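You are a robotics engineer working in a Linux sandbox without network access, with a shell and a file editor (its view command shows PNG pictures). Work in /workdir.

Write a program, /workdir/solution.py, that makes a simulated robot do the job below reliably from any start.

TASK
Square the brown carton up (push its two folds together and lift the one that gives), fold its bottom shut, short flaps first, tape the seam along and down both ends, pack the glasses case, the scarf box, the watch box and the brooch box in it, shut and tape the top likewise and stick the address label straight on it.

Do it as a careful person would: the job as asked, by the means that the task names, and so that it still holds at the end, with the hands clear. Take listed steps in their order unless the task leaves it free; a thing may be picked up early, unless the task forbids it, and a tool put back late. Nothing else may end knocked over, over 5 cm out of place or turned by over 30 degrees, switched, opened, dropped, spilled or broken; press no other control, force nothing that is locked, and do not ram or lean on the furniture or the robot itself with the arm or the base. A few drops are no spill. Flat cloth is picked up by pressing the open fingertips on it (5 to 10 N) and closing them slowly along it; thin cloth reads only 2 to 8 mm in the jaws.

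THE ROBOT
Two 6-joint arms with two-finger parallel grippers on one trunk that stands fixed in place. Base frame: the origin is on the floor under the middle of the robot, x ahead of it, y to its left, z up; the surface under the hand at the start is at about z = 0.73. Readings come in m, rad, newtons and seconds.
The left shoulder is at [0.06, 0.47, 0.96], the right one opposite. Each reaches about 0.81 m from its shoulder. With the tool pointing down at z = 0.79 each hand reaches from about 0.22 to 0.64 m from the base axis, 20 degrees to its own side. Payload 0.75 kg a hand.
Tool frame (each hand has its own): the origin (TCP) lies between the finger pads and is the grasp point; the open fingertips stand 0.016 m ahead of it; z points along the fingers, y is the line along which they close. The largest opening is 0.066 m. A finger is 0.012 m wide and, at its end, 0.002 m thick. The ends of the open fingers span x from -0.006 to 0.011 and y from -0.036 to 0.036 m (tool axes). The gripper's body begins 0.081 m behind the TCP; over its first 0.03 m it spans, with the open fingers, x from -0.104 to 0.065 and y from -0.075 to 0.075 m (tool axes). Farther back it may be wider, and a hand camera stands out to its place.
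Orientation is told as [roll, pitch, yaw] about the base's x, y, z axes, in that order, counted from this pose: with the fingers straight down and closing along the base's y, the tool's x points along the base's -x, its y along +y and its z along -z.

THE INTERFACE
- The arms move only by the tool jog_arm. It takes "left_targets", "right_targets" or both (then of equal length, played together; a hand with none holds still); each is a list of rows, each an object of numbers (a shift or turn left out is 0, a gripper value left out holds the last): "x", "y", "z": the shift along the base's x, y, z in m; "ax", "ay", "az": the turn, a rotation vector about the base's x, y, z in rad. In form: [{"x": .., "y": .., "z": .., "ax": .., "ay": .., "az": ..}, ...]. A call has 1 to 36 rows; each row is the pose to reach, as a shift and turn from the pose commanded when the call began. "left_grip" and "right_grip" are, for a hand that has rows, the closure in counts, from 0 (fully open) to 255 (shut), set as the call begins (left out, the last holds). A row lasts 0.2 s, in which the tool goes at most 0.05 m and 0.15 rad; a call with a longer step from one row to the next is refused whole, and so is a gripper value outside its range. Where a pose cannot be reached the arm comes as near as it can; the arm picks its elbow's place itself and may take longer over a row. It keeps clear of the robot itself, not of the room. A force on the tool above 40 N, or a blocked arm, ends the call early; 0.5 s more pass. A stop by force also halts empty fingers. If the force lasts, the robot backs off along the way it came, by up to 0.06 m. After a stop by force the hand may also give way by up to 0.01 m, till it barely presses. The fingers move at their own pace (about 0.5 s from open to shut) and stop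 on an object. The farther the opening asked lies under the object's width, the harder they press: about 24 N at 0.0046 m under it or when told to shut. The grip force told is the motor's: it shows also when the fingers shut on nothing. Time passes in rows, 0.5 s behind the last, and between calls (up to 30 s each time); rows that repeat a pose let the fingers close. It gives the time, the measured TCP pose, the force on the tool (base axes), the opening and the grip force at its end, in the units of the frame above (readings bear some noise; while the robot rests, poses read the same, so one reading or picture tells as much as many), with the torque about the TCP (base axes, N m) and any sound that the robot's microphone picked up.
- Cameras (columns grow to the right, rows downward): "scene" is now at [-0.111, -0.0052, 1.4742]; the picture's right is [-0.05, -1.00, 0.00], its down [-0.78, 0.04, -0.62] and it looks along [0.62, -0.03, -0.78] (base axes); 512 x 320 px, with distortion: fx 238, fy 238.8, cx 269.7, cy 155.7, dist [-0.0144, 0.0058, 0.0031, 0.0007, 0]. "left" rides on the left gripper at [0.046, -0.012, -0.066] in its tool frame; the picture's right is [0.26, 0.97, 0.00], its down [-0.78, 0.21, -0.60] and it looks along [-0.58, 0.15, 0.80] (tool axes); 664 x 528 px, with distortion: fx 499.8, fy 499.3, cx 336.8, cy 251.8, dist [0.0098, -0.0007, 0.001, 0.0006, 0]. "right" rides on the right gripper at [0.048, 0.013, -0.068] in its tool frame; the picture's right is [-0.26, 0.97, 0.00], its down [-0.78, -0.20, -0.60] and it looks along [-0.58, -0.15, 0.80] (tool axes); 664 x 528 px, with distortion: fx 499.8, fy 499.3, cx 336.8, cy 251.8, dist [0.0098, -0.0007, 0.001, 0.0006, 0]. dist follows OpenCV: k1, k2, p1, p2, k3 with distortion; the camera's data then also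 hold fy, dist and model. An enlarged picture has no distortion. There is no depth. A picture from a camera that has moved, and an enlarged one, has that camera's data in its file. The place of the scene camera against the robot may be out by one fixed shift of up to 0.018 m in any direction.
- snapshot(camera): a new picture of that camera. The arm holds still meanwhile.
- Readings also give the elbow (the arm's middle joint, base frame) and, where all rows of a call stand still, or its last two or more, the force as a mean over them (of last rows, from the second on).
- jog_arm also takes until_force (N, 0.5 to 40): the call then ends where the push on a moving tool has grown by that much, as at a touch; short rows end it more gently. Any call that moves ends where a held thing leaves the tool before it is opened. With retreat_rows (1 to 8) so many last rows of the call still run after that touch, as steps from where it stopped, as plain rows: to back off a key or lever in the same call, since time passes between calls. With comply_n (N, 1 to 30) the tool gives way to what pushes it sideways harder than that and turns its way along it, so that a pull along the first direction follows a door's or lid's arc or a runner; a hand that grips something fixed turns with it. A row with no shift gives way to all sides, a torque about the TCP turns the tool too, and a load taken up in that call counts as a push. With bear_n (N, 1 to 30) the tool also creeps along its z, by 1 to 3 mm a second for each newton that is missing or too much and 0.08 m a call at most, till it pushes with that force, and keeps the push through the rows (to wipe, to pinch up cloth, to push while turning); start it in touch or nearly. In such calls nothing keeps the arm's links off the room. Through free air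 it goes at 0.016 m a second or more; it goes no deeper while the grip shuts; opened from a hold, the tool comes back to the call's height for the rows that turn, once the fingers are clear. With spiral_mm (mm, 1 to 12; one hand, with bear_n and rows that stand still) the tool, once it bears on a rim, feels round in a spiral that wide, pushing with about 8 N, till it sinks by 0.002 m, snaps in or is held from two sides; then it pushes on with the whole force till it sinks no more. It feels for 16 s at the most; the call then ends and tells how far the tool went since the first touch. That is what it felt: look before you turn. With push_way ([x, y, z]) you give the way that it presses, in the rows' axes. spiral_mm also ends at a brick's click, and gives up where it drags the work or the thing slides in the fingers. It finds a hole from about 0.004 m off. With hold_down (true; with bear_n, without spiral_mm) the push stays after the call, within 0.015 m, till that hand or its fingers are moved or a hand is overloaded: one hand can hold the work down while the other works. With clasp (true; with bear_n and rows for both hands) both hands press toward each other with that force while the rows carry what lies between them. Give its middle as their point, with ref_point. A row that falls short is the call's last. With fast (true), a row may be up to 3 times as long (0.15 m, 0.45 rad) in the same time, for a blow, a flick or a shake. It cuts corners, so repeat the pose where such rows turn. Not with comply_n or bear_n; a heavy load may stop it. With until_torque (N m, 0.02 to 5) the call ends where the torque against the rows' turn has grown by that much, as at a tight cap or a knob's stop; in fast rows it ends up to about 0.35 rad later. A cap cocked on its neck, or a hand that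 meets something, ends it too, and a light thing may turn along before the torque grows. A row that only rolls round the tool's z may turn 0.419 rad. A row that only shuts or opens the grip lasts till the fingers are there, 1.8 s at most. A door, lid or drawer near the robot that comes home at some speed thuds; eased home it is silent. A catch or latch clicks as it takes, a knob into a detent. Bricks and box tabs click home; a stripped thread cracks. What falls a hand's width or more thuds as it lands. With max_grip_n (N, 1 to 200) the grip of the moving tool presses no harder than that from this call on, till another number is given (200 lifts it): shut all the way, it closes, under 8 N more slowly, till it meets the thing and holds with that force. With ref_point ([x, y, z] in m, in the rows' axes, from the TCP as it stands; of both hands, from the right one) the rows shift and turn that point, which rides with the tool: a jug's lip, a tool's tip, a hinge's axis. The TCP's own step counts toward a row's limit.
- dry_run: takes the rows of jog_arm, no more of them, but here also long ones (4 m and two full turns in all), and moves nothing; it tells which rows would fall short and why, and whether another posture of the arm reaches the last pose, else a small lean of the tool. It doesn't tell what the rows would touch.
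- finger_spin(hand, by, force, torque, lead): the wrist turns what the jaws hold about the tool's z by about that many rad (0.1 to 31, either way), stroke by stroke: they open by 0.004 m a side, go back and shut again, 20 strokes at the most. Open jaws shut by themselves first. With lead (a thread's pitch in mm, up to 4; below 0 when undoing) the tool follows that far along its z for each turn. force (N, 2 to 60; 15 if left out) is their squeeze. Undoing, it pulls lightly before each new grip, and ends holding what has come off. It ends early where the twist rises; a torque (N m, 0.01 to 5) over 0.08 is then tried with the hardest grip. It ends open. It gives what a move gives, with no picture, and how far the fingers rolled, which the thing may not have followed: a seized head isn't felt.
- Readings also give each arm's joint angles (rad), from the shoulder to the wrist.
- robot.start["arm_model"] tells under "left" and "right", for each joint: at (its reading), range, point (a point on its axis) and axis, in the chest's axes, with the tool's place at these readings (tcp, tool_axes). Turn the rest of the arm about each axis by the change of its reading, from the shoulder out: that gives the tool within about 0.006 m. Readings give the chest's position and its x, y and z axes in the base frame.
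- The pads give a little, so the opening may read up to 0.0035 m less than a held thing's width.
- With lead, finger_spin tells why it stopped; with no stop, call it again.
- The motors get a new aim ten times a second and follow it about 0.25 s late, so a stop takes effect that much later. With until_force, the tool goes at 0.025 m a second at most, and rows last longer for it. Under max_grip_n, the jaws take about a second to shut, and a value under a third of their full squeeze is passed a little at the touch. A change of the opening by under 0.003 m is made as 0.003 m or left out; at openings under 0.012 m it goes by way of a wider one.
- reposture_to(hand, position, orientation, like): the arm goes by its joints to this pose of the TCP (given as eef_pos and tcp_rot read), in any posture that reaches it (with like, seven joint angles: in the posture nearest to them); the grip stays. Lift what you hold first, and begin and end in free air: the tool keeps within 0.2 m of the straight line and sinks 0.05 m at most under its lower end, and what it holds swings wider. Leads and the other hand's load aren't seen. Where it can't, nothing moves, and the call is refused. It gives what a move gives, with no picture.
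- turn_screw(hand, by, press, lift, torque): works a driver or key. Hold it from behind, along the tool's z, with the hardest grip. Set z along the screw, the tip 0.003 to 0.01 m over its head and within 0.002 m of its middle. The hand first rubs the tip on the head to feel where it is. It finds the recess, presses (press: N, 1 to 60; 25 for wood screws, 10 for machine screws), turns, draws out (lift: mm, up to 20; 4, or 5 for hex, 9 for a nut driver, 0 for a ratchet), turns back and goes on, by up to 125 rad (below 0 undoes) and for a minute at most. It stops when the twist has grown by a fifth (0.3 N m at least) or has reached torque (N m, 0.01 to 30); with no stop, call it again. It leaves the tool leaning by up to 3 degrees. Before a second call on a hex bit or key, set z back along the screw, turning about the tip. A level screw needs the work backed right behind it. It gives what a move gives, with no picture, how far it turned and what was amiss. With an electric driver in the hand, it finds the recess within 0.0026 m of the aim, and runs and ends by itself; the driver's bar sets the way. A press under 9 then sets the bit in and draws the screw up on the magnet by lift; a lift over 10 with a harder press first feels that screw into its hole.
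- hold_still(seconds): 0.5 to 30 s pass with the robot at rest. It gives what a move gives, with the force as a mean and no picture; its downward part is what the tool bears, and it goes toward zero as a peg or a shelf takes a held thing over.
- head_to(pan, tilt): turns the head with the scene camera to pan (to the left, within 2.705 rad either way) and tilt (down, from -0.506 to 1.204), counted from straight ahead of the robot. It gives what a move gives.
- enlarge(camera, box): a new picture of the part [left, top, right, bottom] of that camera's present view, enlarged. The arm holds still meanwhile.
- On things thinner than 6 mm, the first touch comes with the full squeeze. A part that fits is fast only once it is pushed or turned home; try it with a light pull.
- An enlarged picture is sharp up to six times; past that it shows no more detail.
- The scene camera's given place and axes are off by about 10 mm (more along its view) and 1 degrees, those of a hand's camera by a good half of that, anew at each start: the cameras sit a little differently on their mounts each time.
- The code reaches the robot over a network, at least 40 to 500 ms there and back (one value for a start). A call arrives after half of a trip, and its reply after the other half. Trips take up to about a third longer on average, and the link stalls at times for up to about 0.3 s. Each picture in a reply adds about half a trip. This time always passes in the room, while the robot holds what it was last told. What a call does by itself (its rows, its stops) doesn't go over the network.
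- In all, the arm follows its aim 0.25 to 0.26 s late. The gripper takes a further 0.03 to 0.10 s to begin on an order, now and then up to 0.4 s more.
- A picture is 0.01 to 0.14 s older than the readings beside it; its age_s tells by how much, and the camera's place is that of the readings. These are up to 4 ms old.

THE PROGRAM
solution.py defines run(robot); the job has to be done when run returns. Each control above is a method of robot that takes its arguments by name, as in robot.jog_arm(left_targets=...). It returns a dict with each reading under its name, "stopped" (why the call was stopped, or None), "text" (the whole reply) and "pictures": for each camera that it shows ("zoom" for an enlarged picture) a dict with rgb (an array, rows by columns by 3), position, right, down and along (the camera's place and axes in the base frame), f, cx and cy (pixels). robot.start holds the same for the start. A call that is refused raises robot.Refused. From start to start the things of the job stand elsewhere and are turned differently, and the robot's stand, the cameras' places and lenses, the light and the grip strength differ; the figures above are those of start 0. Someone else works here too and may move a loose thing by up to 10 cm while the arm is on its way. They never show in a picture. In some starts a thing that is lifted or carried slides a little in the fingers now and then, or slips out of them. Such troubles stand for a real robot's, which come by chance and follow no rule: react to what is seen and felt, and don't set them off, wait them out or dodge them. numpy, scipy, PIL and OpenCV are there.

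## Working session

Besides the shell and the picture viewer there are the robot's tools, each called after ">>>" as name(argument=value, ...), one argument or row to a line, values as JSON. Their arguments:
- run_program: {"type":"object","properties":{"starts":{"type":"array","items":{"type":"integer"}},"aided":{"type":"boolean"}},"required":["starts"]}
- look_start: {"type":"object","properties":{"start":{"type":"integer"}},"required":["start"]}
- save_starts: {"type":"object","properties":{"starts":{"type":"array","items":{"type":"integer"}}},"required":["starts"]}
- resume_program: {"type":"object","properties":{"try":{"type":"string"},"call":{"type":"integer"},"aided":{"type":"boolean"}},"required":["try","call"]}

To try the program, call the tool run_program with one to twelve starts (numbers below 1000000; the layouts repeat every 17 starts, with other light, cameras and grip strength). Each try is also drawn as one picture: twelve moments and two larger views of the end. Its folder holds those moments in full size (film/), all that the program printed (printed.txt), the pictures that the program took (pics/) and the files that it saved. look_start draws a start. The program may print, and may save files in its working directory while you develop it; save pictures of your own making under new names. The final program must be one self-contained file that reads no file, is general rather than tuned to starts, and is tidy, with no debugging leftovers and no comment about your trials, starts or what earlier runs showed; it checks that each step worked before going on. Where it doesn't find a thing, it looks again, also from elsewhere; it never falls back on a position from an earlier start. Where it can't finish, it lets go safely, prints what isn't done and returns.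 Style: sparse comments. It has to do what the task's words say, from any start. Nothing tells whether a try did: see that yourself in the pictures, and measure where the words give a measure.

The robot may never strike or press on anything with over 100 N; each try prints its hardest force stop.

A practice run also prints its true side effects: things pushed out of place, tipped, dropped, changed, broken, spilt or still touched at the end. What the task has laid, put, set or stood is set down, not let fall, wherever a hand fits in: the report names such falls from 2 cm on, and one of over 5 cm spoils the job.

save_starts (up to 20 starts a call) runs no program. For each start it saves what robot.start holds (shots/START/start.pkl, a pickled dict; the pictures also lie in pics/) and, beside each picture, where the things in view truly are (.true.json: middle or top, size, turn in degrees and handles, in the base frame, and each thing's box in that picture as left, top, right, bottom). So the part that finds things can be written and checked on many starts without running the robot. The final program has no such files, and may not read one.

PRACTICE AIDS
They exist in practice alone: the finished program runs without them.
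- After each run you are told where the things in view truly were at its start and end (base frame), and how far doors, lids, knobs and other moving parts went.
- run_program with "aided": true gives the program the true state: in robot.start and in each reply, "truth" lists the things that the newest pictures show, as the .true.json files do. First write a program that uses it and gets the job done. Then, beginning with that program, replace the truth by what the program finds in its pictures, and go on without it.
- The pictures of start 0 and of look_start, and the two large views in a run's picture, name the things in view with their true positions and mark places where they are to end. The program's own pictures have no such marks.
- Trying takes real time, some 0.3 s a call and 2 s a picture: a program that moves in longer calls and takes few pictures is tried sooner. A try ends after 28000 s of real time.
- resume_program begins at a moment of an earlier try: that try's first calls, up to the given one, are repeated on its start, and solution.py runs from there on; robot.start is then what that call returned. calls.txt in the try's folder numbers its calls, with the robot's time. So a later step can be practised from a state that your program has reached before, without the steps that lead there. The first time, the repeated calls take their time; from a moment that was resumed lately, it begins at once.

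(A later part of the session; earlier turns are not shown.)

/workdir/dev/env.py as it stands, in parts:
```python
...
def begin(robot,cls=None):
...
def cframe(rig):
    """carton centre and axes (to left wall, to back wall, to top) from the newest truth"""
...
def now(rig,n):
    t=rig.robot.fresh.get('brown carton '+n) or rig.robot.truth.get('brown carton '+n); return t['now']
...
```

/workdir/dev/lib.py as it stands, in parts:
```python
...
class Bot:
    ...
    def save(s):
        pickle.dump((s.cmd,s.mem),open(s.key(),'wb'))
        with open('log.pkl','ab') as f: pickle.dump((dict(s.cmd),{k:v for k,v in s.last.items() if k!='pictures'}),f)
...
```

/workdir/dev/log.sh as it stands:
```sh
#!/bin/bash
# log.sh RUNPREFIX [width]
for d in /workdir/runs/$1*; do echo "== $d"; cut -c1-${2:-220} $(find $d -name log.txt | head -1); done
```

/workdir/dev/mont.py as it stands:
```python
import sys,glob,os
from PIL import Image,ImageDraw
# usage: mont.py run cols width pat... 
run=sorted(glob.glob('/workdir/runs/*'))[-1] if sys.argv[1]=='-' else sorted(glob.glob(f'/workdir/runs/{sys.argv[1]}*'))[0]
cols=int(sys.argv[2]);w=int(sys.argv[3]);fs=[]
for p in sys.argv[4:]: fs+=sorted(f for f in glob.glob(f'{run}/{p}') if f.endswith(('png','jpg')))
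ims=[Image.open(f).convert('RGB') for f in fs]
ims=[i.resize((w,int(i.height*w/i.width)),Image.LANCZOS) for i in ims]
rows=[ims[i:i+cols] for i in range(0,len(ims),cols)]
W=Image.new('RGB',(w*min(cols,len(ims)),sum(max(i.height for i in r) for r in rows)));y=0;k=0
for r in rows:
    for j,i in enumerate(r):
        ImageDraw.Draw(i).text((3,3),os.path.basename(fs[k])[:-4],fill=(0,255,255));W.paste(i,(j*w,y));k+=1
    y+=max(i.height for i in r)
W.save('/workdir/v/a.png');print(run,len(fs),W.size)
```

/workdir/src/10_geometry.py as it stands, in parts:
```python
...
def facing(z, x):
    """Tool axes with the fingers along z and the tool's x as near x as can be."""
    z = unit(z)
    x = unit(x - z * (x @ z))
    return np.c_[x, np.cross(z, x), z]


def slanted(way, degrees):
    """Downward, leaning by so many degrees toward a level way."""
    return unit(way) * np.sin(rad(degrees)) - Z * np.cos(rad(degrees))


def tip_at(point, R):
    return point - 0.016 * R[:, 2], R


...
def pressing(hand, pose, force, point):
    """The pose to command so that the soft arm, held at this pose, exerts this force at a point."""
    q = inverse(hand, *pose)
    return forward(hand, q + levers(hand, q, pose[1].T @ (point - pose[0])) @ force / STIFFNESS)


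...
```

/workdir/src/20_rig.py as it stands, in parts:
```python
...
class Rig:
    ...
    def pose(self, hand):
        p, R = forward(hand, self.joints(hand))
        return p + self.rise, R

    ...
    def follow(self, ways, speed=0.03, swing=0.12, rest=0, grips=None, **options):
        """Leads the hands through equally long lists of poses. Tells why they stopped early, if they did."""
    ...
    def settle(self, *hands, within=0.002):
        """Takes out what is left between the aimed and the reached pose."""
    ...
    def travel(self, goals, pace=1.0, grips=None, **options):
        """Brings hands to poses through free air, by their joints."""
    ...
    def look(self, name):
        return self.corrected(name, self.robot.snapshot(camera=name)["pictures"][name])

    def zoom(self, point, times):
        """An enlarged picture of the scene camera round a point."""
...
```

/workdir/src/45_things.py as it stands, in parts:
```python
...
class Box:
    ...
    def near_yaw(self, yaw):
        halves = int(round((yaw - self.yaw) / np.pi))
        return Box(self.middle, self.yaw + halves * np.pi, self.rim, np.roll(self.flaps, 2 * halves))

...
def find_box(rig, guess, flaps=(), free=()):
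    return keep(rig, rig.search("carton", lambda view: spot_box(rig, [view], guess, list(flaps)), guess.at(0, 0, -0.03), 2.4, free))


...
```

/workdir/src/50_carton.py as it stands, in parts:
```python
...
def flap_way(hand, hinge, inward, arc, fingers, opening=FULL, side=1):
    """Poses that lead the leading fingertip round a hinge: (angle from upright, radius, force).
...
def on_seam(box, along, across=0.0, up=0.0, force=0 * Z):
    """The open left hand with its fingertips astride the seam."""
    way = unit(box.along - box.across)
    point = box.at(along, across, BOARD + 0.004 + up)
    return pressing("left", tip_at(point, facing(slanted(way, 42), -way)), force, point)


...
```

>>> resume_program(
  try="091_start0",
  call=137,
  aided=true,
)

```text
start 0: the program ran to its end; ended at 309 s after 32 calls; force stops 0; side effects: carton back bottom is still touched; carton front bottom is still touched; tape gun is still touched; picture: runs/093_start0/film.png
truly, at the start (base frame, m): brown carton middle [0.343, -0.168, 0.732], turned -78.0 degrees; glasses case middle [0.329, 0.08, 0.748], turned -64.0 degrees; brown carton inside top [0.299, -0.177, 0.818], turned -78.0 degrees; scarf box middle [0.525, -0.018, 0.745], turned -105.0 degrees; watch box middle [0.261, 0.271, 0.75], turned 139.0 degrees; brooch box middle [0.442, 0.182, 0.744], turned 65.0 degrees; address label middle [0.556, 0.183, 0.805], turned -104.0 degrees; brown carton back top flap middle [0.47, -0.315, 0.742], turned to 0.0 degrees (shut 90.0, open 0.0); brown carton back wall middle [0.378, -0.334, 0.742], turned to 178.0 degrees (shut 90.0, open 0.0); brown carton front top flap middle [0.435, -0.148, 0.732], turned to 0.0 degrees (shut 90.0, open 0.0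); brown carton left top flap middle [0.424, -0.115, 0.739], turned to 0.0 degrees (shut 90.0, open 0.0); brown carton left wall middle [0.336, -0.134, 0.739], turned to 2.0 degrees (shut 90.0, open 0.0); brown carton back bottom flap middle [0.286, -0.353, 0.742], turned to 0.0 degrees (shut 90.0, open 0.0); red tape gun middle [0.486, -0.506, 0.759], turned 17.0 degrees; brown carton front bottom flap middle [0.251, -0.187, 0.732], turned to 0.0 degrees (shut 90.0, open 0.0); brown carton left bottom flap middle [0.248, -0.152, 0.739], turned to 0.0 degrees (shut 90.0, open 0.0)
truly, at the end (base frame, m): brown carton middle [0.378, -0.247, 0.866], turned -22.0 degrees; glasses case middle [0.329, 0.08, 0.748], turned -64.0 degrees; brown carton inside top [0.411, -0.167, 0.911], turned -22.0 degrees; scarf box middle [0.527, -0.018, 0.745], turned -104.0 degrees; watch box middle [0.261, 0.271, 0.75], turned 139.0 degrees; brooch box middle [0.442, 0.182, 0.744], turned 65.0 degrees; address label middle [0.556, 0.183, 0.805], turned -104.0 degrees; brown carton left bottom flap middle [0.339, -0.138, 0.913], turned to 90.1 degrees (shut 90.0, open 0.0); brown carton back bottom flap middle [0.43, -0.127, 0.917], turned to 90.3 degrees (shut 90.0, open 0.0); brown carton front bottom flap middle [0.394, -0.207, 0.917], turned to 90.3 degrees (shut 90.0, open 0.0); red tape gun middle [0.533, -0.233, 1.165], turned -64.0 degrees; brown carton left wall middle [0.299, -0.121, 0.866], turned to 88.8 degrees (shut 90.0, open 0.0); brown carton left top flap middle [0.299, -0.121, 0.776], turned to 0.0 degrees (shut 90.0, open 0.0); brown carton front top flap middle [0.379, -0.245, 0.773], turned to 2.5 degrees (shut 90.0, open 0.0); label feeder middle [0.581, 0.176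, 0.767], turned -104.0 degrees; leaflet middle [0.778, -0.2, 0.863], turned -89.0 degrees
truly, parts that move: brown carton back top flap turns from 90 (shut) to 0 (open) degrees: 0 at the start, -2.1 to 1 on the way, -0.2 at the end; brown carton back wall turns from 90 (shut) to 0 (open) degrees: 178 at the start, 45 to 178 on the way, 91.2 at the end; brown carton front top flap turns from 90 (shut) to 0 (open) degrees: 0 at the start, 0 to 4 on the way, 2.5 at the end; brown carton left top flap turns from 90 (shut) to 0 (open) degrees: 0 at the start, 0 to 0 on the way, 0 at the end; brown carton left wall turns from 90 (shut) to 0 (open) degrees: 2 at the start, 2 to 135 on the way, 88.8 at the end; brown carton back bottom flap turns from 90 (shut) to 0 (open) degrees: 0 at the start, -1.5 to 90.3 on the way, 90.3 at the end; brown carton front bottom flap turns from 90 (shut) to 0 (open) degrees: 0 at the start, -1.4 to 90.3 on the way, 90.3 at the end; brown carton left bottom flap turns from 90 (shut) to 0 (open) degrees: 0 at the start, 0 to 144.8 on the way, 90.1 at the end
MARK gun call 169 t=308.9
```

```bash
cd /workdir && dev/log.sh 093 600; python dev/mont.py 093 3 560 'pics/*right.png'
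```

```text
== /workdir/runs/093_start0
resumed, mismatch 0.2
{'name': 'red tape gun', 'centre': [0.487, -0.508, 0.759], 'size': [0.307, 0.125, 0.058], 'yaw': 16.0, 'tilt': 0, 'foot_top_z': [0.73, 0.788], 'handles': [[0.402, -0.551, 0.759]]}
gauge -0.43 [ 0.009 -0.003  0.   ] res [ 3. -2.  1.  0. -0. -2. -1. -1. -2. -0. -0.  2. -0.  2. -0.  2.]
hover w 0.0551 handle [-35.   1.  78.] droop 0.2 rock -10.3 tilt 0
[144] down r p=[ 0.436 -0.545 0.746] e=[-2 -1 -2] er=[ 0 0 -0] F=[-2 -0 2] w=0.0551
down w 0.0551 handle [-32.   3. -13.] droop -0.4 rock -10.7 tilt 0
light w 0.0197 handle [-33.   2. -14.] droop 0.1 rock -10.7 tilt 0
raised w 0.0194 handle [ -9.  -0. -42.] droop 42.2 rock -10.0 tilt 42
hard w 0.019 handle [ -9.   0. -43.] droop 42.7 rock -10.2 tilt 42
lifted w 0.019 handle [ -9.  -0. -43.] droop 42.4 rock -9.9 tilt 42
pitch 28 w 0.019 handle [-15.  -7. -36.] droop 35.8 rock -7.0 tilt 81
pitch 52 w 0.019 handle [-17.  -8. -37.] droop 35.4 rock -7.5 tilt 80
pitch 75 w 0.019 handle [-18.  -8. -38.] droop 35.8 rock -7.7 tilt 80
MARK gun call 169 t=308.9
/workdir/runs/093_start0 9 (1680, 1335)
```

View /workdir/v/a.png

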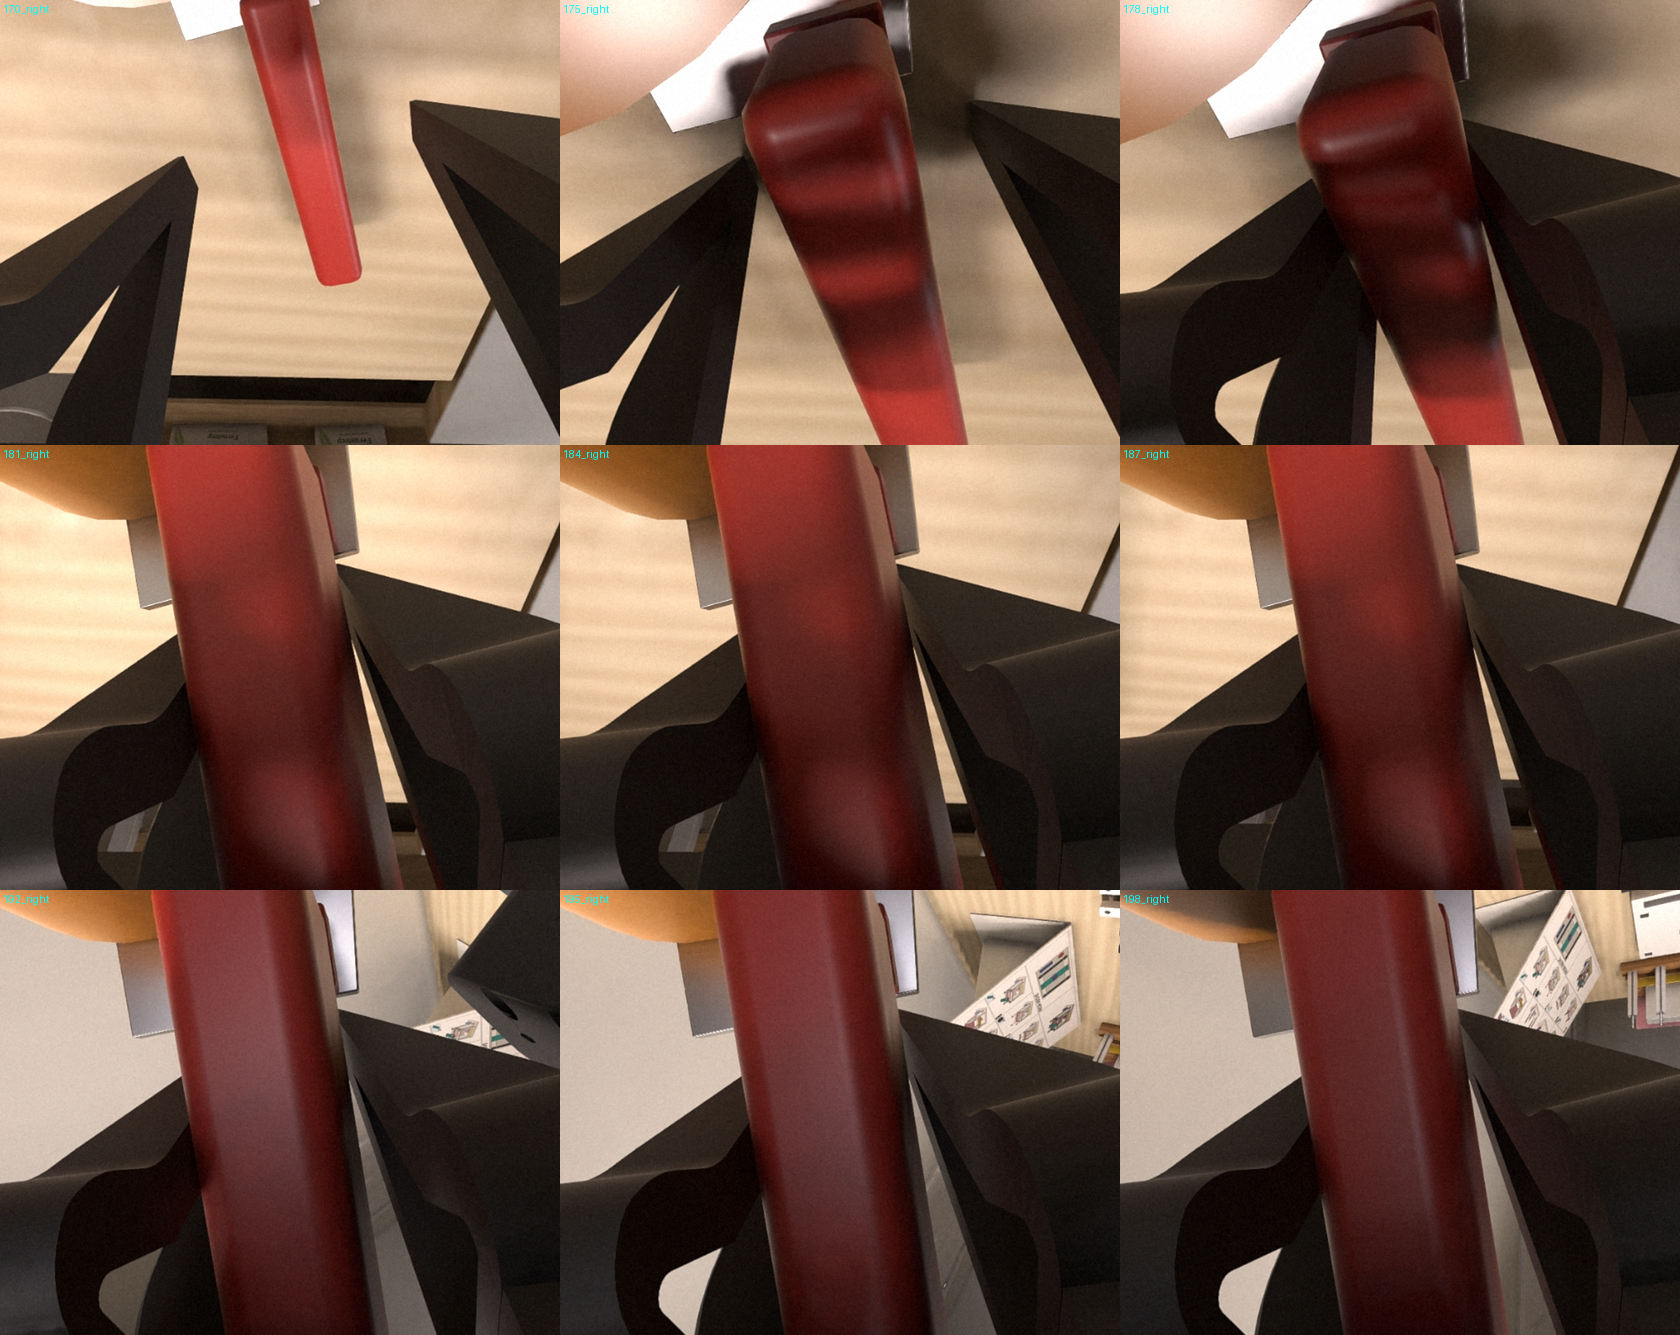

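```bash
cd /workdir && for s in 2 5 11 4 0; do echo "=== $s"; awk '/MARK stand/{f=1} /MARK longs/{f=0} f' runs/091_start$s/log.txt | cut -c1-200; done; for s in 3 6 8 9 10 12 13; do echo -n "$s: "; grep -m1 "^shorts" runs/091_start$s/log.txt | cut -d']' -f1,5; done
```

```text
=== 2
MARK stand cpu 1 call 95 t=190.8
   fit [ 0.408 -0.18 ] 93 [0. 0. 0. 0.] [0.852 0.811]
bent: c=[ 0.393 -0.182  0.866] long=[-0.06  1.    0.  ] up=[ 0.  0. -1.] wall 88 B 143 148 ? -1 T -0 0 ? -0
   fit [ 0.407 -0.178] 94 [76.  0. 73.  0.] [0.93  0.822]
shorts [76.  0. 73.  0.]: c=[ 0.39  -0.181  0.866] long=[-0.06  1.   -0.  ] up=[-0. -0. -1.] wall 89 B 89 90 -1 -1 T -0 0 ? ?
   fit [ 0.408 -0.179] 92 [88.  0. 88.  0.] [0.945 0.58 ]
swung: c=[ 0.405 -0.176  0.868] long=[-0.92  0.4  -0.  ] up=[ 0.   -0.01 -1.  ] wall 88 B 89 90 -1 -1 T -0 ? 1 ?
   fit [ 0.42  -0.173] 158 [88.  0. 88.  0.] [0.967 0.737]
MARK bottom_shorts cpu 2 call 119 t=244.2
   fit [ 0.416 -0.172] -22 [88.  0. 88.  0.] [0.958 0.794]
folded: c=[ 0.447 -0.139  0.866] long=[-0.92  0.4   0.  ] up=[-0. -0. -1.] wall 88 B 90 90 7 90 T ? ? -0 3
   fit [ 0.461 -0.137] -21 [90. 90. 90. 90.] [0.938 0.74 ]
held: c=[ 0.396 -0.119  0.866] long=[-0.96  0.28  0.  ] up=[ 0.  0. -1.] wall 92 B 90 90 8 90 T ? ? 3 4
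   fit [ 0.405 -0.114] -16 [90. 90. 90. 90.] [0.985 0.648]
=== 5
MARK stand cpu 1 call 95 t=162.7
   fit [ 0.407 -0.179] 90 [0. 0. 0. 0.] [0.939 0.926]
bent: c=[ 0.4   -0.181  0.866] long=[-0.03  1.    0.  ] up=[ 0.  0. -1.] wall 88 B 148 147 ? -1 T 0 0 ? -1
   fit [ 0.402 -0.174] 92 [76.  0. 76.  0.] [0.945 0.91 ]
shorts [76.  0. 76.  0.]: c=[ 0.397 -0.178  0.866] long=[-0.04  1.   -0.  ] up=[ 0. -0. -1.] wall 88 B 90 90 -1 -1 T 0 0 ? -1
   fit [ 0.401 -0.174] 91 [88.  0. 88.  0.] [0.987 0.709]
swung: c=[ 0.418 -0.175  0.869] long=[-0.92  0.4   0.02] up=[-0.02 -0.01 -1.  ] wall 88 B 90 90 -0 -1 T 0 ? 1 ?
   fit [ 0.42  -0.172] 158 [88.  0. 88.  0.] [0.943 0.765]
MARK bottom_shorts cpu 2 call 121 t=212.3
   fit [ 0.419 -0.172] -23 [88.  0. 88.  0.] [0.941 0.793]
folded: c=[ 0.409 -0.208  0.866] long=[-0.93  0.38 -0.  ] up=[ 0.  0. -1.] wall 88 B 90 90 90 7 T ? ? 4 -4
   fit [ 0.413 -0.203] -19 [90. 90. 90. 90.] [0.95  0.596]
   [129]>> stopped in row 12 (left hand): the arm was blocked (hand on something outside); the commanded pose is now the measured one
     F [-6.0, 8.7, -1.2] [0.4, 0.2, 1.5] qL [0.929, 0.967, 0.0, 0.599, 0.042, 0.84, -0.077] qR [0.393, 0.115, 0.0, 1.984, 0.641, 0.716, 1.977]
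FAILED in longs stopped in row 12 (left hand): the arm was blocked (hand on something outside); the commanded pose is now the measured one ['longs:18', 'fold_long_flaps:402', 'line:147', 'follow:137']
failed: c=[ 0.411 -0.209  0.866] long=[-0.92  0.39  0.  ] up=[ 0.  0. -1.] wall 88 B 90 90 90 8 T ? ? 7 -2
=== 11
MARK stand cpu 1 call 127 t=232.0
   fit [ 0.408 -0.179] 89 [0. 0. 0. 0.] [0.897 0.915]
   [132]>> stopped in row 22 (right hand): the force on the tool passed its limit at 42 N (the readings are from after the stop); the commanded pose is now the measured one
     F [-3.0, 5.5, 2.3] [-1.8, -2.6, 2.9] qL [0.787, 0.737, 0.0, 1.108, 0.654, 0.822, 0.522] qR [0.14, 0.182, 0.0, 2.049, 0.883, 0.901, -0.377]
FAILED in bottom_shorts stopped in row 22 (right hand): the force on the tool passed its limit at 42 N (the readings are from after the stop); the commanded pose is now the measured one ['bottom_short
failed: c=[ 0.426 -0.169  0.866] long=[-0.06  1.   -0.  ] up=[-0.01 -0.   -1.  ] wall 87 B 62 70 -2 -3 T 0 0 ? 12
=== 4
MARK stand cpu 1 call 93 t=168.3
   fit [ 0.409 -0.18 ] 92 [0. 0. 0. 0.] [0.884 0.849]
bent: c=[ 0.406 -0.179  0.866] long=[-0.06  1.    0.  ] up=[ 0.  0. -1.] wall 88 B 148 148 ? -1 T 0 -0 ? -0
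   fit [ 0.407 -0.179] 93 [75.  0. 75.  0.] [0.911 0.851]
shorts [75.  0. 75.  0.]: c=[ 0.403 -0.179  0.866] long=[-0.06  1.   -0.  ] up=[-0. -0. -1.] wall 88 B 90 90 -1 -1 T 0 -0 ? ?
   fit [ 0.407 -0.18 ] 92 [88.  0. 88.  0.] [0.931 0.597]
swung: c=[ 0.403 -0.174  0.868] long=[-0.92  0.39 -0.  ] up=[-0.01 -0.02 -1.  ] wall 88 B 90 90 -1 -1 T 0 ? 1 ?
   fit [ 0.402 -0.175] 158 [88.  0. 88.  0.] [0.972 0.796]
MARK bottom_shorts cpu 2 call 118 t=216.9
   fit [ 0.401 -0.174] -22 [88.  0. 88.  0.] [0.971 0.858]
folded: c=[ 0.417 -0.179  0.866] long=[-0.92  0.4  -0.  ] up=[ 0.  0. -1.] wall 88 B 90 90 90 90 T ? -0 4 -2
   fit [ 0.415 -0.179] -23 [90. 90. 90. 90.] [0.983 0.686]
held: c=[ 0.416 -0.18   0.866] long=[-0.92  0.4   0.  ] up=[-0. -0. -1.] wall 89 B 93 92 90 90 T 0 ? 4 -2
   fit [ 0.416 -0.18 ] -23 [90. 90. 90. 90.] [0.986 0.676]
=== 0
MARK stand cpu 1 call 95 t=183.1
   fit [ 0.384 -0.179] 91 [0. 0. 0. 0.] [0.945 0.882]
bent: c=[ 0.376 -0.173  0.866] long=[-0.07  1.    0.  ] up=[ 0.  0. -1.] wall 88 B 142 148 ? -2 T 0 0 ? -0
   fit [ 0.382 -0.176] 92 [73.  0. 76.  0.] [0.958 0.904]
shorts [73.  0. 76.  0.]: c=[ 0.374 -0.172  0.866] long=[-0.06  1.   -0.  ] up=[-0. -0. -1.] wall 88 B 88 90 -1 -1 T 0 0 ? ?
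   fit [ 0.383 -0.176] 91 [88.  0. 88.  0.] [0.959 0.664]
swung: c=[ 0.4   -0.167  0.868] long=[-0.92  0.38  0.01] up=[-0.01 -0.01 -1.  ] wall 88 B 88 90 -0 -1 T 0 ? 1 ?
   fit [ 0.406 -0.172] 158 [88.  0. 88.  0.] [0.915 0.814]
MARK bottom_shorts cpu 2 call 121 t=235.7
   fit [ 0.405 -0.172] -22 [88.  0. 88.  0.] [0.909 0.874]
folded: c=[ 0.413 -0.169  0.866] long=[-0.92  0.38 -0.  ] up=[ 0.  0. -1.] wall 88 B 90 90 90 90 T ? 0 4 -2
   fit [ 0.417 -0.176] -23 [90. 90. 90. 90.] [0.949 0.635]
held: c=[ 0.412 -0.169  0.866] long=[-0.92  0.39  0.  ] up=[-0. -0. -1.] wall 89 B 90 90 90 90 T 0 ? 3 -1
   fit [ 0.418 -0.174] -22 [90. 90. 90. 90.] [0.923 0.646]
3: shorts [75.  0. 75.  0.] wall 88 B 90 90 -1 -1 T 0 0 ? -1
6: shorts [76.  0. 74.  0.] wall 89 B 90 90 -1 -1 T 0 -0 ? ?
8: shorts [75.  0. 75.  0.] wall 88 B 84 90 -1 -1 T -0 0 ? ?
9: shorts [77.  0. 74.  0.] wall 88 B 97 97 -1 -1 T 0 0 ? ?
10: shorts [71.  0. 77.  0.] wall 88 B 90 90 -1 -1 T 0 -0 ? ?
12: shorts [75.  0. 76.  0.] wall 88 B 93 93 -1 -1 T 0 0 ? ?
13: shorts [74.  0. 75.  0.] wall 88 B 90 90 -1 -1 T 0 0 ? ?
```

```bash
cd /workdir && ls runs/091_start5/pics/*.png | xargs -n1 basename | tail -6 | tr '\n' ' '; ls runs/091_start11/pics/*.png | xargs -n1 basename | tail -4 | tr '\n' ' '; python - <<'E'
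from PIL import Image
import glob
fs=sorted(glob.glob('runs/091_start5/pics/*.png'))[-4:]+sorted(glob.glob('runs/091_start11/pics/*.png'))[-2:]
W=Image.new('RGB',(1680,700))
for i,f in enumerate(fs): W.paste(Image.open(f).convert('RGB').resize((560,350)),(i%3*560,i//3*350))
W.save('v/a.png')
E
```

```text
140_zoom.png 144_zoom.png 149_zoom.png 152_zoom.png 153_zoom.png 155_zoom.png 150_zoom.png 153_zoom.png 156_zoom.png 161_zoom.png 
```

View /workdir/v/a.png

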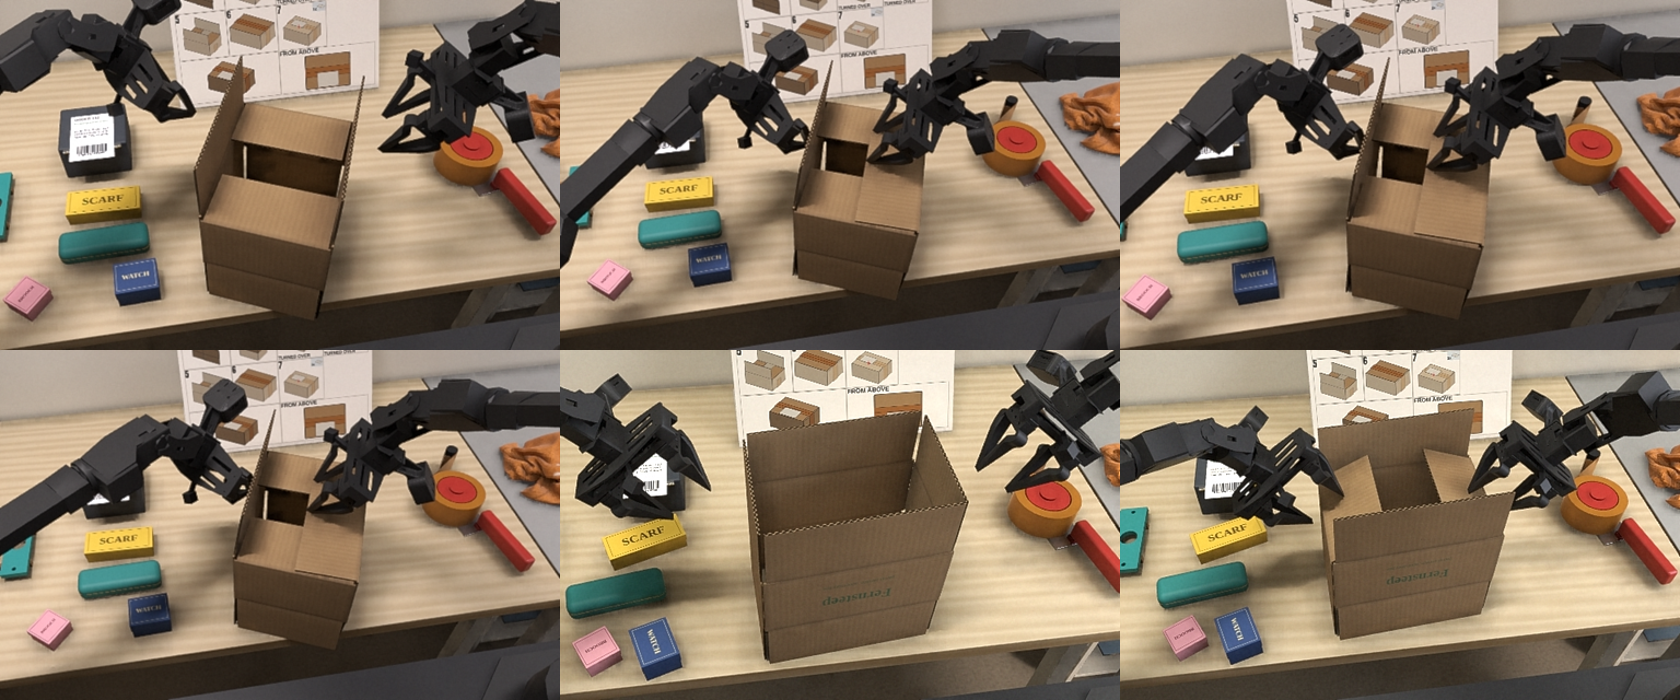

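```bash
cd /workdir && for s in 0 2 3 4 5 6 8 9 10 11 12 13; do echo -n "$s: "; awk '/MARK take_stock/{f=1} /MARK stand/{f=0} f' runs/091_start$s/log.txt | grep -v "MARK" | sed -E 's/c=\[[^]]*\] long=\[[^]]*\] up=\[[^]]*\]//; s/ B .*//; s/   fit \[[^]]*\] -?[0-9]+ ([0-9]+) .*/<\1>/; s/   fit .*//; s/: +wall//' | tr '\n' ' ' | cut -c1-420; echo; done
```

```text
0: <2> <2> <2> squeezed 6 raised 11 28 stood 87 alone 88 overbent 135 <95> <95> clasped 90 turned 86 down 86  

2: <2> <2> <2> squeezed 5 raised 10 28 stood 84 alone 85 overbent 135 <93> <94> clasped 90 turned 84 down 85  

3: <2> squeezed 2 raised -0 2 <2> <2> squeezed 8 raised 9 27 stood 84 alone 85 overbent 135 <94> <94> clasped 90 turned 86 down 86  

4: <2> <2> <2> squeezed 5 raised 9 27 stood 87 alone 87 overbent 135 <94> <94> clasped 90 turned 85 down 86  

5: <2> squeezed 6 raised 10 27 stood 84 alone 84 overbent 135 <94> <94> clasped 90 turned 87 down 88  

6: <2> squeezed 6 raised 11 28 stood 83 alone 84 overbent 135 <94> <94> clasped 90 turned 85 down 85  

8: <2> <2> <2> squeezed 5 raised 8 26 stood 83 alone 83 overbent 135 <94> <94> clasped 90 turned 86 down 86  

9: <2> <2> <2> squeezed 6    [68]>> stopped in row 4 (right hand): the arm was blocked (hand on something outside); the commanded pose is now the measured one      F [0.5, -1.3, -1.3] [-2.5, -1.3, 0.9] qL [0.925, 0.761, 0.0, 1.571, 0.108, 0.396, 2.85] qR [0.199, 0.867, 0.0, 1.203, 0.075, 1.066, 1.251] Squaring again: stopped in row 4 (right hand): the arm was blocked (hand on something outside); the commanded pose is no

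10: <2> <2> <2> squeezed 6 raised 7 27 stood 85 alone 86 overbent 135 <95> <95> <95> clasped 90 turned 86 down 86  

11: <2>    [52]>> left hand out of reach, approached as far as the arm can: row 1 (row 1: joint 2 at its end (1 is at the shoulder); short by 0.006 m and 0.035 rad) Squaring again: out of reach <2> <2>    [66]>> left hand out of reach, approached as far as the arm can: row 1 (row 1: joint 2 at its end (1 is at the shoulder); short by 0.008 m and 0.017 rad) Squaring again: out of reach <2> <2>    [80]>> left hand out of r

12: <2> <2> <2> squeezed 6 raised 9 27 stood 85 alone 85 overbent 135 <94> <94> clasped 90 turned 86 down 86  

13: <2> <2> <2> squeezed 5 raised 10 28 stood 85 alone 85 overbent 135 <94> <94> clasped 90 turned 86 down 86  
```

```bash
cd /workdir && cat >> dev/env.py <<'E'
def fine(rig,tag=''):
    rig.zoom(vec(0.42,-0.17,0.89),3); F=rig.robot.fresh; c,R=cframe(rig)
    print(tag,c[:2],*[f"{n[0]}{F['brown carton '+n]['now']:.1f}" if 'brown carton '+n in F else '?' for n in ('left wall','left bottom flap','right bottom flap','front bottom flap','back bottom flap')],'up',R[:2,2].round(3),
      *[f"{h[0]} e={((rig.pose(h)[0]-rig.aim[h][0])*1000).round()} F={vec(rig.now[h+'_force']).round()}".replace(". "," ").replace(".]","]") for h in HANDS])
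E
cat > dev/step.py <<'E'
from env import *
import env
def run(robot):
    rig=begin(robot); rig.verbose=0; box=rig.things['carton'].near_yaw(0); along=0.025
    def on_flap(angle, radius):
        return radius * np.sin(rad(angle)) - BOARD * np.cos(rad(angle)), radius * np.cos(rad(angle)) + BOARD * np.sin(rad(angle))
    def right(inward, up, push=1.5, press=0.0):
        point = box.at(along, inward - SHORT / 2 - 0.008, up + 0.003)
        return pressing("right", tip_at(point, facing(slanted(box.across, 35), box.across)), box.across * push - Z * press, point)
    def left(inward, up, push=1.5, press=0.0):
        return on_seam(box, along + 0.01, SHORT / 2 + 0.031 - inward, up - BOARD, -box.across * push - Z * press)
    rig.travel({"left": left(-.035,.055,0), "right": right(-.035,.055,0)}, grips=dict.fromkeys(HANDS, FULL))
    box=find_box(rig,box); rig.settle(*HANDS); fine(rig,'start')
    for a in (-15,-7,0,7,15,22,30,37,44):
        rig.follow({"left":[left(*on_flap(a,.07))],"right":[right(*on_flap(a,.07))]},speed=.01); fine(rig,a)
        if a in(15,30):
            for cam in HANDS: rig.look(cam)
            for s in (-1,1): rig.zoom(box.at(0.035*s,SHORT/2),6)
E
```

```text
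(no output)
```

>>> resume_program(
  try="091_start5",
  call=121,
  aided=true,
)

```text
start 5: the program ran to its end; ended at 235 s after 33 calls; force stops 0; side effects: carton back bottom is still touched; carton front bottom is still touched; picture: runs/094_start5/film.png
truly, at the start (base frame, m): brown carton middle [0.487, -0.145, 0.732], turned -90.0 degrees; glasses case middle [0.453, 0.105, 0.748], turned -89.0 degrees; brown carton inside top [0.442, -0.145, 0.818], turned -90.0 degrees; scarf box middle [0.537, 0.105, 0.745], turned -92.0 degrees; watch box middle [0.367, 0.055, 0.75], turned -88.0 degrees; brooch box middle [0.369, 0.221, 0.744], turned -39.0 degrees; address label middle [0.65, 0.115, 0.805], turned -90.0 degrees; brown carton front bottom flap middle [0.393, -0.145, 0.732], turned to 0.0 degrees (shut 90.0, open 0.0); brown carton left bottom flap middle [0.397, -0.11, 0.739], turned to 0.0 degrees (shut 90.0, open 0.0); brown carton left wall middle [0.487, -0.11, 0.739], turned to 2.0 degrees (shut 90.0, open 0.0); brown carton back bottom flap middle [0.393, -0.315, 0.742], turned to 0.0 degrees (shut 90.0, open 0.0); brown carton back wall middle [0.487, -0.315, 0.742], turned to 178.0 degrees (shut 90.0, open 0.0); brown carton left top flap middle [0.577, -0.11, 0.739], turned to 0.0 degrees (shut 90.0, open 0.0); brown carton front top flap middle [0.581, -0.145, 0.732], turned to 0.0 degrees (shut 90.0, open 0.0); brown carton back top flap middle [0.581, -0.315, 0.742], turned to 0.0 degrees (shut 90.0, open 0.0); phone bridge middle [0.567, 0.295, 0.747], turned -90.0 degrees
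truly, at the end (base frame, m): brown carton middle [0.391, -0.25, 0.866], turned -24.0 degrees; glasses case middle [0.453, 0.105, 0.748], turned -89.0 degrees; brown carton inside top [0.426, -0.171, 0.911], turned -24.0 degrees; scarf box middle [0.537, 0.105, 0.745], turned -92.0 degrees; watch box middle [0.367, 0.055, 0.75], turned -88.0 degrees; brooch box middle [0.369, 0.221, 0.744], turned -39.0 degrees; address label middle [0.65, 0.115, 0.805], turned -90.0 degrees; brown carton front bottom flap middle [0.4, -0.229, 0.954], turned to 32.2 degrees (shut 90.0, open 0.0); brown carton back bottom flap middle [0.46, -0.11, 0.957], turned to 24.0 degrees (shut 90.0, open 0.0); brown carton right bottom flap middle [0.501, -0.203, 0.913], turned to 90.0 degrees (shut 90.0, open 0.0); brown carton back wall middle [0.467, -0.094, 0.866], turned to 92.3 degrees (shut 90.0, open 0.0); brown carton left bottom flap middle [0.356, -0.142, 0.913], turned to 90.1 degrees (shut 90.0, open 0.0); brown carton right wall middle [0.54, -0.222, 0.866], turned to 87.7 degrees (shut 90.0, open 0.0); brown carton left wall middle [0.318, -0.123, 0.866], turned to 87.7 degrees (shut 90.0, open 0.0); brown carton front top flap middle [0.391, -0.25, 0.773], turned to 0.8 degrees (shut 90.0, open 0.0); brown carton back top flap middle [0.467, -0.095, 0.773], turned to 0.8 degrees (shut 90.0, open 0.0)
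truly, parts that move: brown carton front bottom flap turns from 90 (shut) to 0 (open) degrees: 0 at the start, -1.2 to 32.2 on the way, 32.2 at the end; brown carton left bottom flap turns from 90 (shut) to 0 (open) degrees: 0 at the start, 0 to 148.4 on the way, 90.1 at the end; brown carton left wall turns from 90 (shut) to 0 (open) degrees: 2 at the start, 2 to 135 on the way, 87.7 at the end; brown carton back bottom flap turns from 90 (shut) to 0 (open) degrees: 0 at the start, -1.4 to 24 on the way, 24 at the end; brown carton back wall turns from 90 (shut) to 0 (open) degrees: 178 at the start, 45 to 178 on the way, 92.3 at the end; brown carton left top flap turns from 90 (shut) to 0 (open) degrees: 0 at the start, 0 to 0 on the way, 0 at the end; brown carton front top flap turns from 90 (shut) to 0 (open) degrees: 0 at the start, 0 to 2.9 on the way, 0.8 at the end; brown carton back top flap turns from 90 (shut) to 0 (open) degrees: 0 at the start, -1.2 to 0.8 on the way, 0.8 at the end
```

```bash
cd /workdir && dev/log.sh 094 300; ls runs/094*/pics/*.png | xargs -n1 basename | tr '\n' ' '
```

```text
== /workdir/runs/094_start5
resumed, mismatch 0.2
   fit [ 0.419 -0.173] -23 [88.  0. 88.  0.] [0.943 0.793]
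start [ 0.417 -0.175] l87.7 l90.1 r90.0 f-0.4 b-1.3 up [-0.  0.] l e=[-0  2 -4] F=[ 7 -6  2] r e=[ 1  1 -0] F=[ 0 -0  2]
-15 [ 0.417 -0.175] l87.7 l90.1 r90.0 f-0.4 b-1.3 up [-0.  0.] l e=[ 0  2 -2] F=[-6  7 -2] r e=[ 1 -0 -1] F=[-3 -0 -1]
-7 [ 0.417 -0.175] l87.7 l90.1 r90.0 f-0.4 b-1.3 up [-0.  0.] l e=[ 1  2 -2] F=[-7  7 -2] r e=[ 1 -1 -1] F=[-2 -1 -0]
0 [ 0.417 -0.175] l87.7 l90.1 r90.0 f1.1 b0.3 up [-0. -0.] l e=[ 4  5 -2] F=[-7  8 -1] r e=[ 1 -2 -1] F=[-4 -2 -1]
7 [ 0.419 -0.173] l87.7 l90.1 r90.0 f4.8 b3.6 up [0. 0.] l e=[ 8  9 -3] F=[-6  8 -2] r e=[ 1 -3 -1] F=[-4 -3 -1]
15 [ 0.425 -0.173] l87.7 l90.1 r90.0 f9.3 b7.8 up [0. 0.] l e=[15 13 -2] F=[-4  8 -1] r e=[ 3 -5  0] F=[-4 -5 -0]
22 [ 0.427 -0.172] l87.7 l90.1 r90.0 f13.5 b11.4 up [0.001 0.   ] l e=[20 16  0] F=[-3  9  1] r e=[ 4 -7 -0] F=[-4 -6  1]
30 [ 0.427 -0.172] l87.7 l90.1 r90.0 f20.3 b15.4 up [-0. -0.] l e=[22 18  2] F=[-1  7  4] r e=[ 5 -8  0] F=[-5 -6  2]
37 [ 0.429 -0.172] l87.7 l90.1 r90.0 f25.3 b18.6 up [0. 0.] l e=[27 21  6] F=[2 5 5] r e=[  5 -10   1] F=[-4 -7  2]
44 [ 0.429 -0.172] l87.7 l90.1 r90.0 f32.2 b23.9 up [0. 0.] l e=[27 19 11] F=[2 3 5] r e=[ 6 -8  2] F=[-4 -6  3]
150_zoom.png 154_zoom.png 156_zoom.png 158_zoom.png 160_zoom.png 162_zoom.png 164_zoom.png 165_left.png 166_right.png 167_zoom.png 168_zoom.png 170_zoom.png 172_zoom.png 173_left.png 174_right.png 175_zoom.png 176_zoom.png 178_zoom.png 181_zoom.png 
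```

```bash
cd /workdir
cat > dev/step.py <<'E'
from env import *
import env
def run(robot):
    rig=begin(robot); rig.verbose=0; box=rig.things['carton']
    depth, aside, opening = (138, 0, FULL)
    arc = [(-35, 0.075, 0), (-15, 0.055, 0)]
    arc += [(a, 0.045, 2) for a in range(0, depth - 4, 15)] + [(depth, 0.045, 5)]
    def ways(box):
        box = box.near_yaw(rad(130))
        fingers = {h: slanted(-SIDE[h] * box.along, 40) for h in HANDS}
        return {h: flap_way(h, box.at(SIDE[h] * LONG / 2, aside, -0.004), -SIDE[h] * box.along, arc, fingers[h], opening) for h in HANDS}
    rig.travel({h: w[0] for h, w in ways(box).items()}, grips=dict.fromkeys(HANDS, opening))
    box=find_box(rig,box); W=ways(box)
    rig.follow({h: w[1:2] for h, w in W.items()}); rig.settle(*HANDS); fine(rig,'start')
    for i in range(2,len(arc)):
        try: rig.follow({h: w[i:i+1] for h, w in W.items()}, speed=0.01)
        finally: fine(rig,arc[i][0])
E
```

```text
(no output)
```

>>> resume_program(
  try="091_start11",
  call=127,
  aided=true,
)

```text
start 11: the program ran to its end; ended at 253 s after 25 calls; force stops 1, the hardest at 40 N; side effects: carton left bottom is still touched; carton right bottom is still touched; picture: runs/095_start11/film.png
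truly, at the start (base frame, m): brown carton middle [0.487, -0.145, 0.732], turned -90.0 degrees; glasses case middle [0.448, 0.16, 0.748], turned 99.0 degrees; brown carton inside top [0.442, -0.145, 0.818], turned -90.0 degrees; scarf box middle [0.549, 0.12, 0.745], turned -71.0 degrees; watch box middle [0.34, 0.099, 0.75], turned -162.0 degrees; brooch box middle [0.35, 0.181, 0.744], turned 118.0 degrees; address label middle [0.65, 0.115, 0.805], turned -90.0 degrees; brown carton left bottom flap middle [0.397, -0.11, 0.739], turned to 0.0 degrees (shut 90.0, open 0.0); brown carton front bottom flap middle [0.393, -0.145, 0.732], turned to 0.0 degrees (shut 90.0, open 0.0); brown carton left wall middle [0.487, -0.11, 0.739], turned to 2.0 degrees (shut 90.0, open 0.0); brown carton back bottom flap middle [0.393, -0.315, 0.742], turned to 0.0 degrees (shut 90.0, open 0.0); brown carton back wall middle [0.487, -0.315, 0.742], turned to 178.0 degrees (shut 90.0, open 0.0); brown carton left top flap middle [0.577, -0.11, 0.739], turned to 0.0 degrees (shut 90.0, open 0.0); brown carton front top flap middle [0.581, -0.145, 0.732], turned to 0.0 degrees (shut 90.0, open 0.0); brown carton back top flap middle [0.581, -0.315, 0.742], turned to 0.0 degrees (shut 90.0, open 0.0)
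truly, at the end (base frame, m): brown carton middle [0.343, -0.165, 0.866], turned -86.0 degrees; glasses case middle [0.448, 0.16, 0.748], turned 99.0 degrees; brown carton inside top [0.43, -0.159, 0.91], turned -86.0 degrees; scarf box middle [0.549, 0.12, 0.745], turned -71.0 degrees; watch box middle [0.34, 0.099, 0.75], turned -162.0 degrees; brooch box middle [0.35, 0.181, 0.744], turned 118.0 degrees; address label middle [0.65, 0.115, 0.805], turned -90.0 degrees; brown carton left bottom flap middle [0.423, -0.082, 0.931], turned to 63.9 degrees (shut 90.0, open 0.0); brown carton right wall middle [0.438, -0.286, 0.865], turned to 86.5 degrees (shut 90.0, open 0.0); brown carton right bottom flap middle [0.438, -0.246, 0.928], turned to 68.2 degrees (shut 90.0, open 0.0); brown carton left wall middle [0.422, -0.043, 0.865], turned to 86.5 degrees (shut 90.0, open 0.0); brown carton right top flap middle [0.436, -0.286, 0.776], turned to 0.1 degrees (shut 90.0, open 0.0); brown carton left top flap middle [0.421, -0.043, 0.776], turned to 0.0 degrees (shut 90.0, open 0.0); brown carton back bottom flap middle [0.52, -0.164, 0.958], turned to -3.3 degrees (shut 90.0, open 0.0); brown carton back wall middle [0.517, -0.164, 0.864], turned to 93.5 degrees (shut 90.0, open 0.0); brown carton front bottom flap middle [0.342, -0.165, 0.96], turned to -2.4 degrees (shut 90.0, open 0.0)
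truly, parts that move: brown carton left bottom flap turns from 90 (shut) to 0 (open) degrees: 0 at the start, 0 to 66.6 on the way, 63.9 at the end; brown carton front bottom flap turns from 90 (shut) to 0 (open) degrees: 0 at the start, -10.1 to 0 on the way, -2.4 at the end; brown carton left wall turns from 90 (shut) to 0 (open) degrees: 2 at the start, 2 to 135 on the way, 86.5 at the end; brown carton back bottom flap turns from 90 (shut) to 0 (open) degrees: 0 at the start, -10.4 to 0.2 on the way, -3.3 at the end; brown carton back wall turns from 90 (shut) to 0 (open) degrees: 178 at the start, 45 to 178 on the way, 93.5 at the end; brown carton left top flap turns from 90 (shut) to 0 (open) degrees: 0 at the start, 0 to 0 on the way, 0 at the end; brown carton front top flap turns from 90 (shut) to 0 (open) degrees: 0 at the start, 0 to 0.3 on the way, 0.3 at the end; brown carton back top flap turns from 90 (shut) to 0 (open) degrees: 0 at the start, 0 to 0.5 on the way, 0.5 at the end
CRASH Traceback (most recent call last):
```

```bash
cd /workdir && dev/log.sh 095 300; ls runs/095*/pics/*.png | xargs -n1 basename | tr '\n' ' '
```

```text
== /workdir/runs/095_start11
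resumed, mismatch 0.2
   fit [ 0.408 -0.179] 89 [0. 0. 0. 0.] [0.899 0.914]
start [ 0.405 -0.172] l86.3 l0.0 r0.0 f0.0 b0.2 up [-0. -0.] l e=[ 1 -0  1] F=[-4  3 -0] r e=[-1  1 -1] F=[ 0 -0  1]
0 [ 0.405 -0.17 ] l85.5 l2.3 r1.9 f0.0 b0.2 up [-0. -0.] l e=[4 3 1] F=[-4  6 -0] r e=[ 1 -2 -0] F=[ 1 -2  3]
15 [ 0.408 -0.169] l85.3 l9.4 r7.9 f0.0 b0.2 up [-0. -0.] l e=[11  9  0] F=[-5  8 -1] r e=[ 3 -8 -1] F=[-0 -4  3]
30 [ 0.411 -0.168] l84.6 l20.2 r13.8 f0.0 b0.2 up [0. 0.] l e=[15 12  3] F=[-3 10  2] r e=[  6 -12   0] F=[ 1 -6  4]
45 [ 0.413 -0.165] l83.1 l34.3 r20.0 f-2.1 b-0.2 up [-0. -0.] l e=[17 14  4] F=[-4 10  4] r e=[  8 -16   0] F=[ 0 -9  6]
60 [ 0.417 -0.164] l82.3 l47.6 r26.3 f-5.5 b-1.4 up [-0.001 -0.   ] l e=[20 14  8] F=[-5 12  7] r e=[ 11 -20   3] F=[  0 -11   8]
75 [ 0.419 -0.165] l82.9 l57.1 r46.8 f-7.6 b-4.6 up [-0.001 -0.   ] l e=[21 12 14] F=[-4 13 10] r e=[ 13 -16   8] F=[ 2 -9 14]
90 [ 0.421 -0.165] l83.6 l63.1 r59.4 f-8.6 b-7.2 up [-0.003  0.   ] l e=[23 11 21] F=[-1 12 14] r e=[ 14 -13  14] F=[  0 -10  20]
105 [ 0.425 -0.165] l83.7 l65.2 r64.8 f-9.4 b-9.2 up [-0.006 -0.   ] l e=[25  8 31] F=[ 2  5 18] r e=[ 17 -10  23] F=[ -2 -10  29]
120 [ 0.428 -0.165] l83.7 l66.6 r66.9 f-10.1 b-10.4 up [-0.008 -0.   ] l e=[26  3 41] F=[ 5 -0 23] r e=[21 -5 32] F=[-2 -8 35]
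   [151]>> stopped in row 3 (right hand): the force on the tool passed its limit at 40 N (the readings are from after the stop); the commanded pose is now the measured one
     F [-1.9, 1.7, 1.5] [-2.4, -1.7, 4.9] qL [0.787, 0.744, 0.0, 1.1, 0.656, 0.829, 0.529] qR [0.138, 0.183, 0.0, 2.049, 0.887, 0.895, -0.379]
138 [ 0.43  -0.165] l86.5 l64.5 r68.2 f-2.6 b-3.3 up [-0.011 -0.001] l e=[0 0 0] F=[-2  2  2] r e=[0 0 0] F=[-2 -2  5]
CRASH Traceback (most recent call last):
  File "solution.py", line 7, in run
    step.run(robot)
    ~~~~~~~~^^^^^^^
  File "/workdir/dev/step.py", line 16, in run
    try: rig.follow({h: w[i:i+1] for h, w in W.items()}, speed=0.01)
         ~~~~~~~~~~^^^^^^^^^^^^^^^^^^^^^^^^^^^^^^^^^^^^^^^^^^^^^^^^^
  File "/workdir/src/20_rig.py", line 137, in follow
    raise Failed(why)
env.Failed: stopped in row 3 (right hand): the force on the tool passed its limit at 40 N (the readings are from after the stop); the commanded pose is now the measured one

157_zoom.png 161_zoom.png 163_zoom.png 165_zoom.png 167_zoom.png 169_zoom.png 171_zoom.png 173_zoom.png 175_zoom.png 177_zoom.png 180_zoom.png 182_zoom.png 
```

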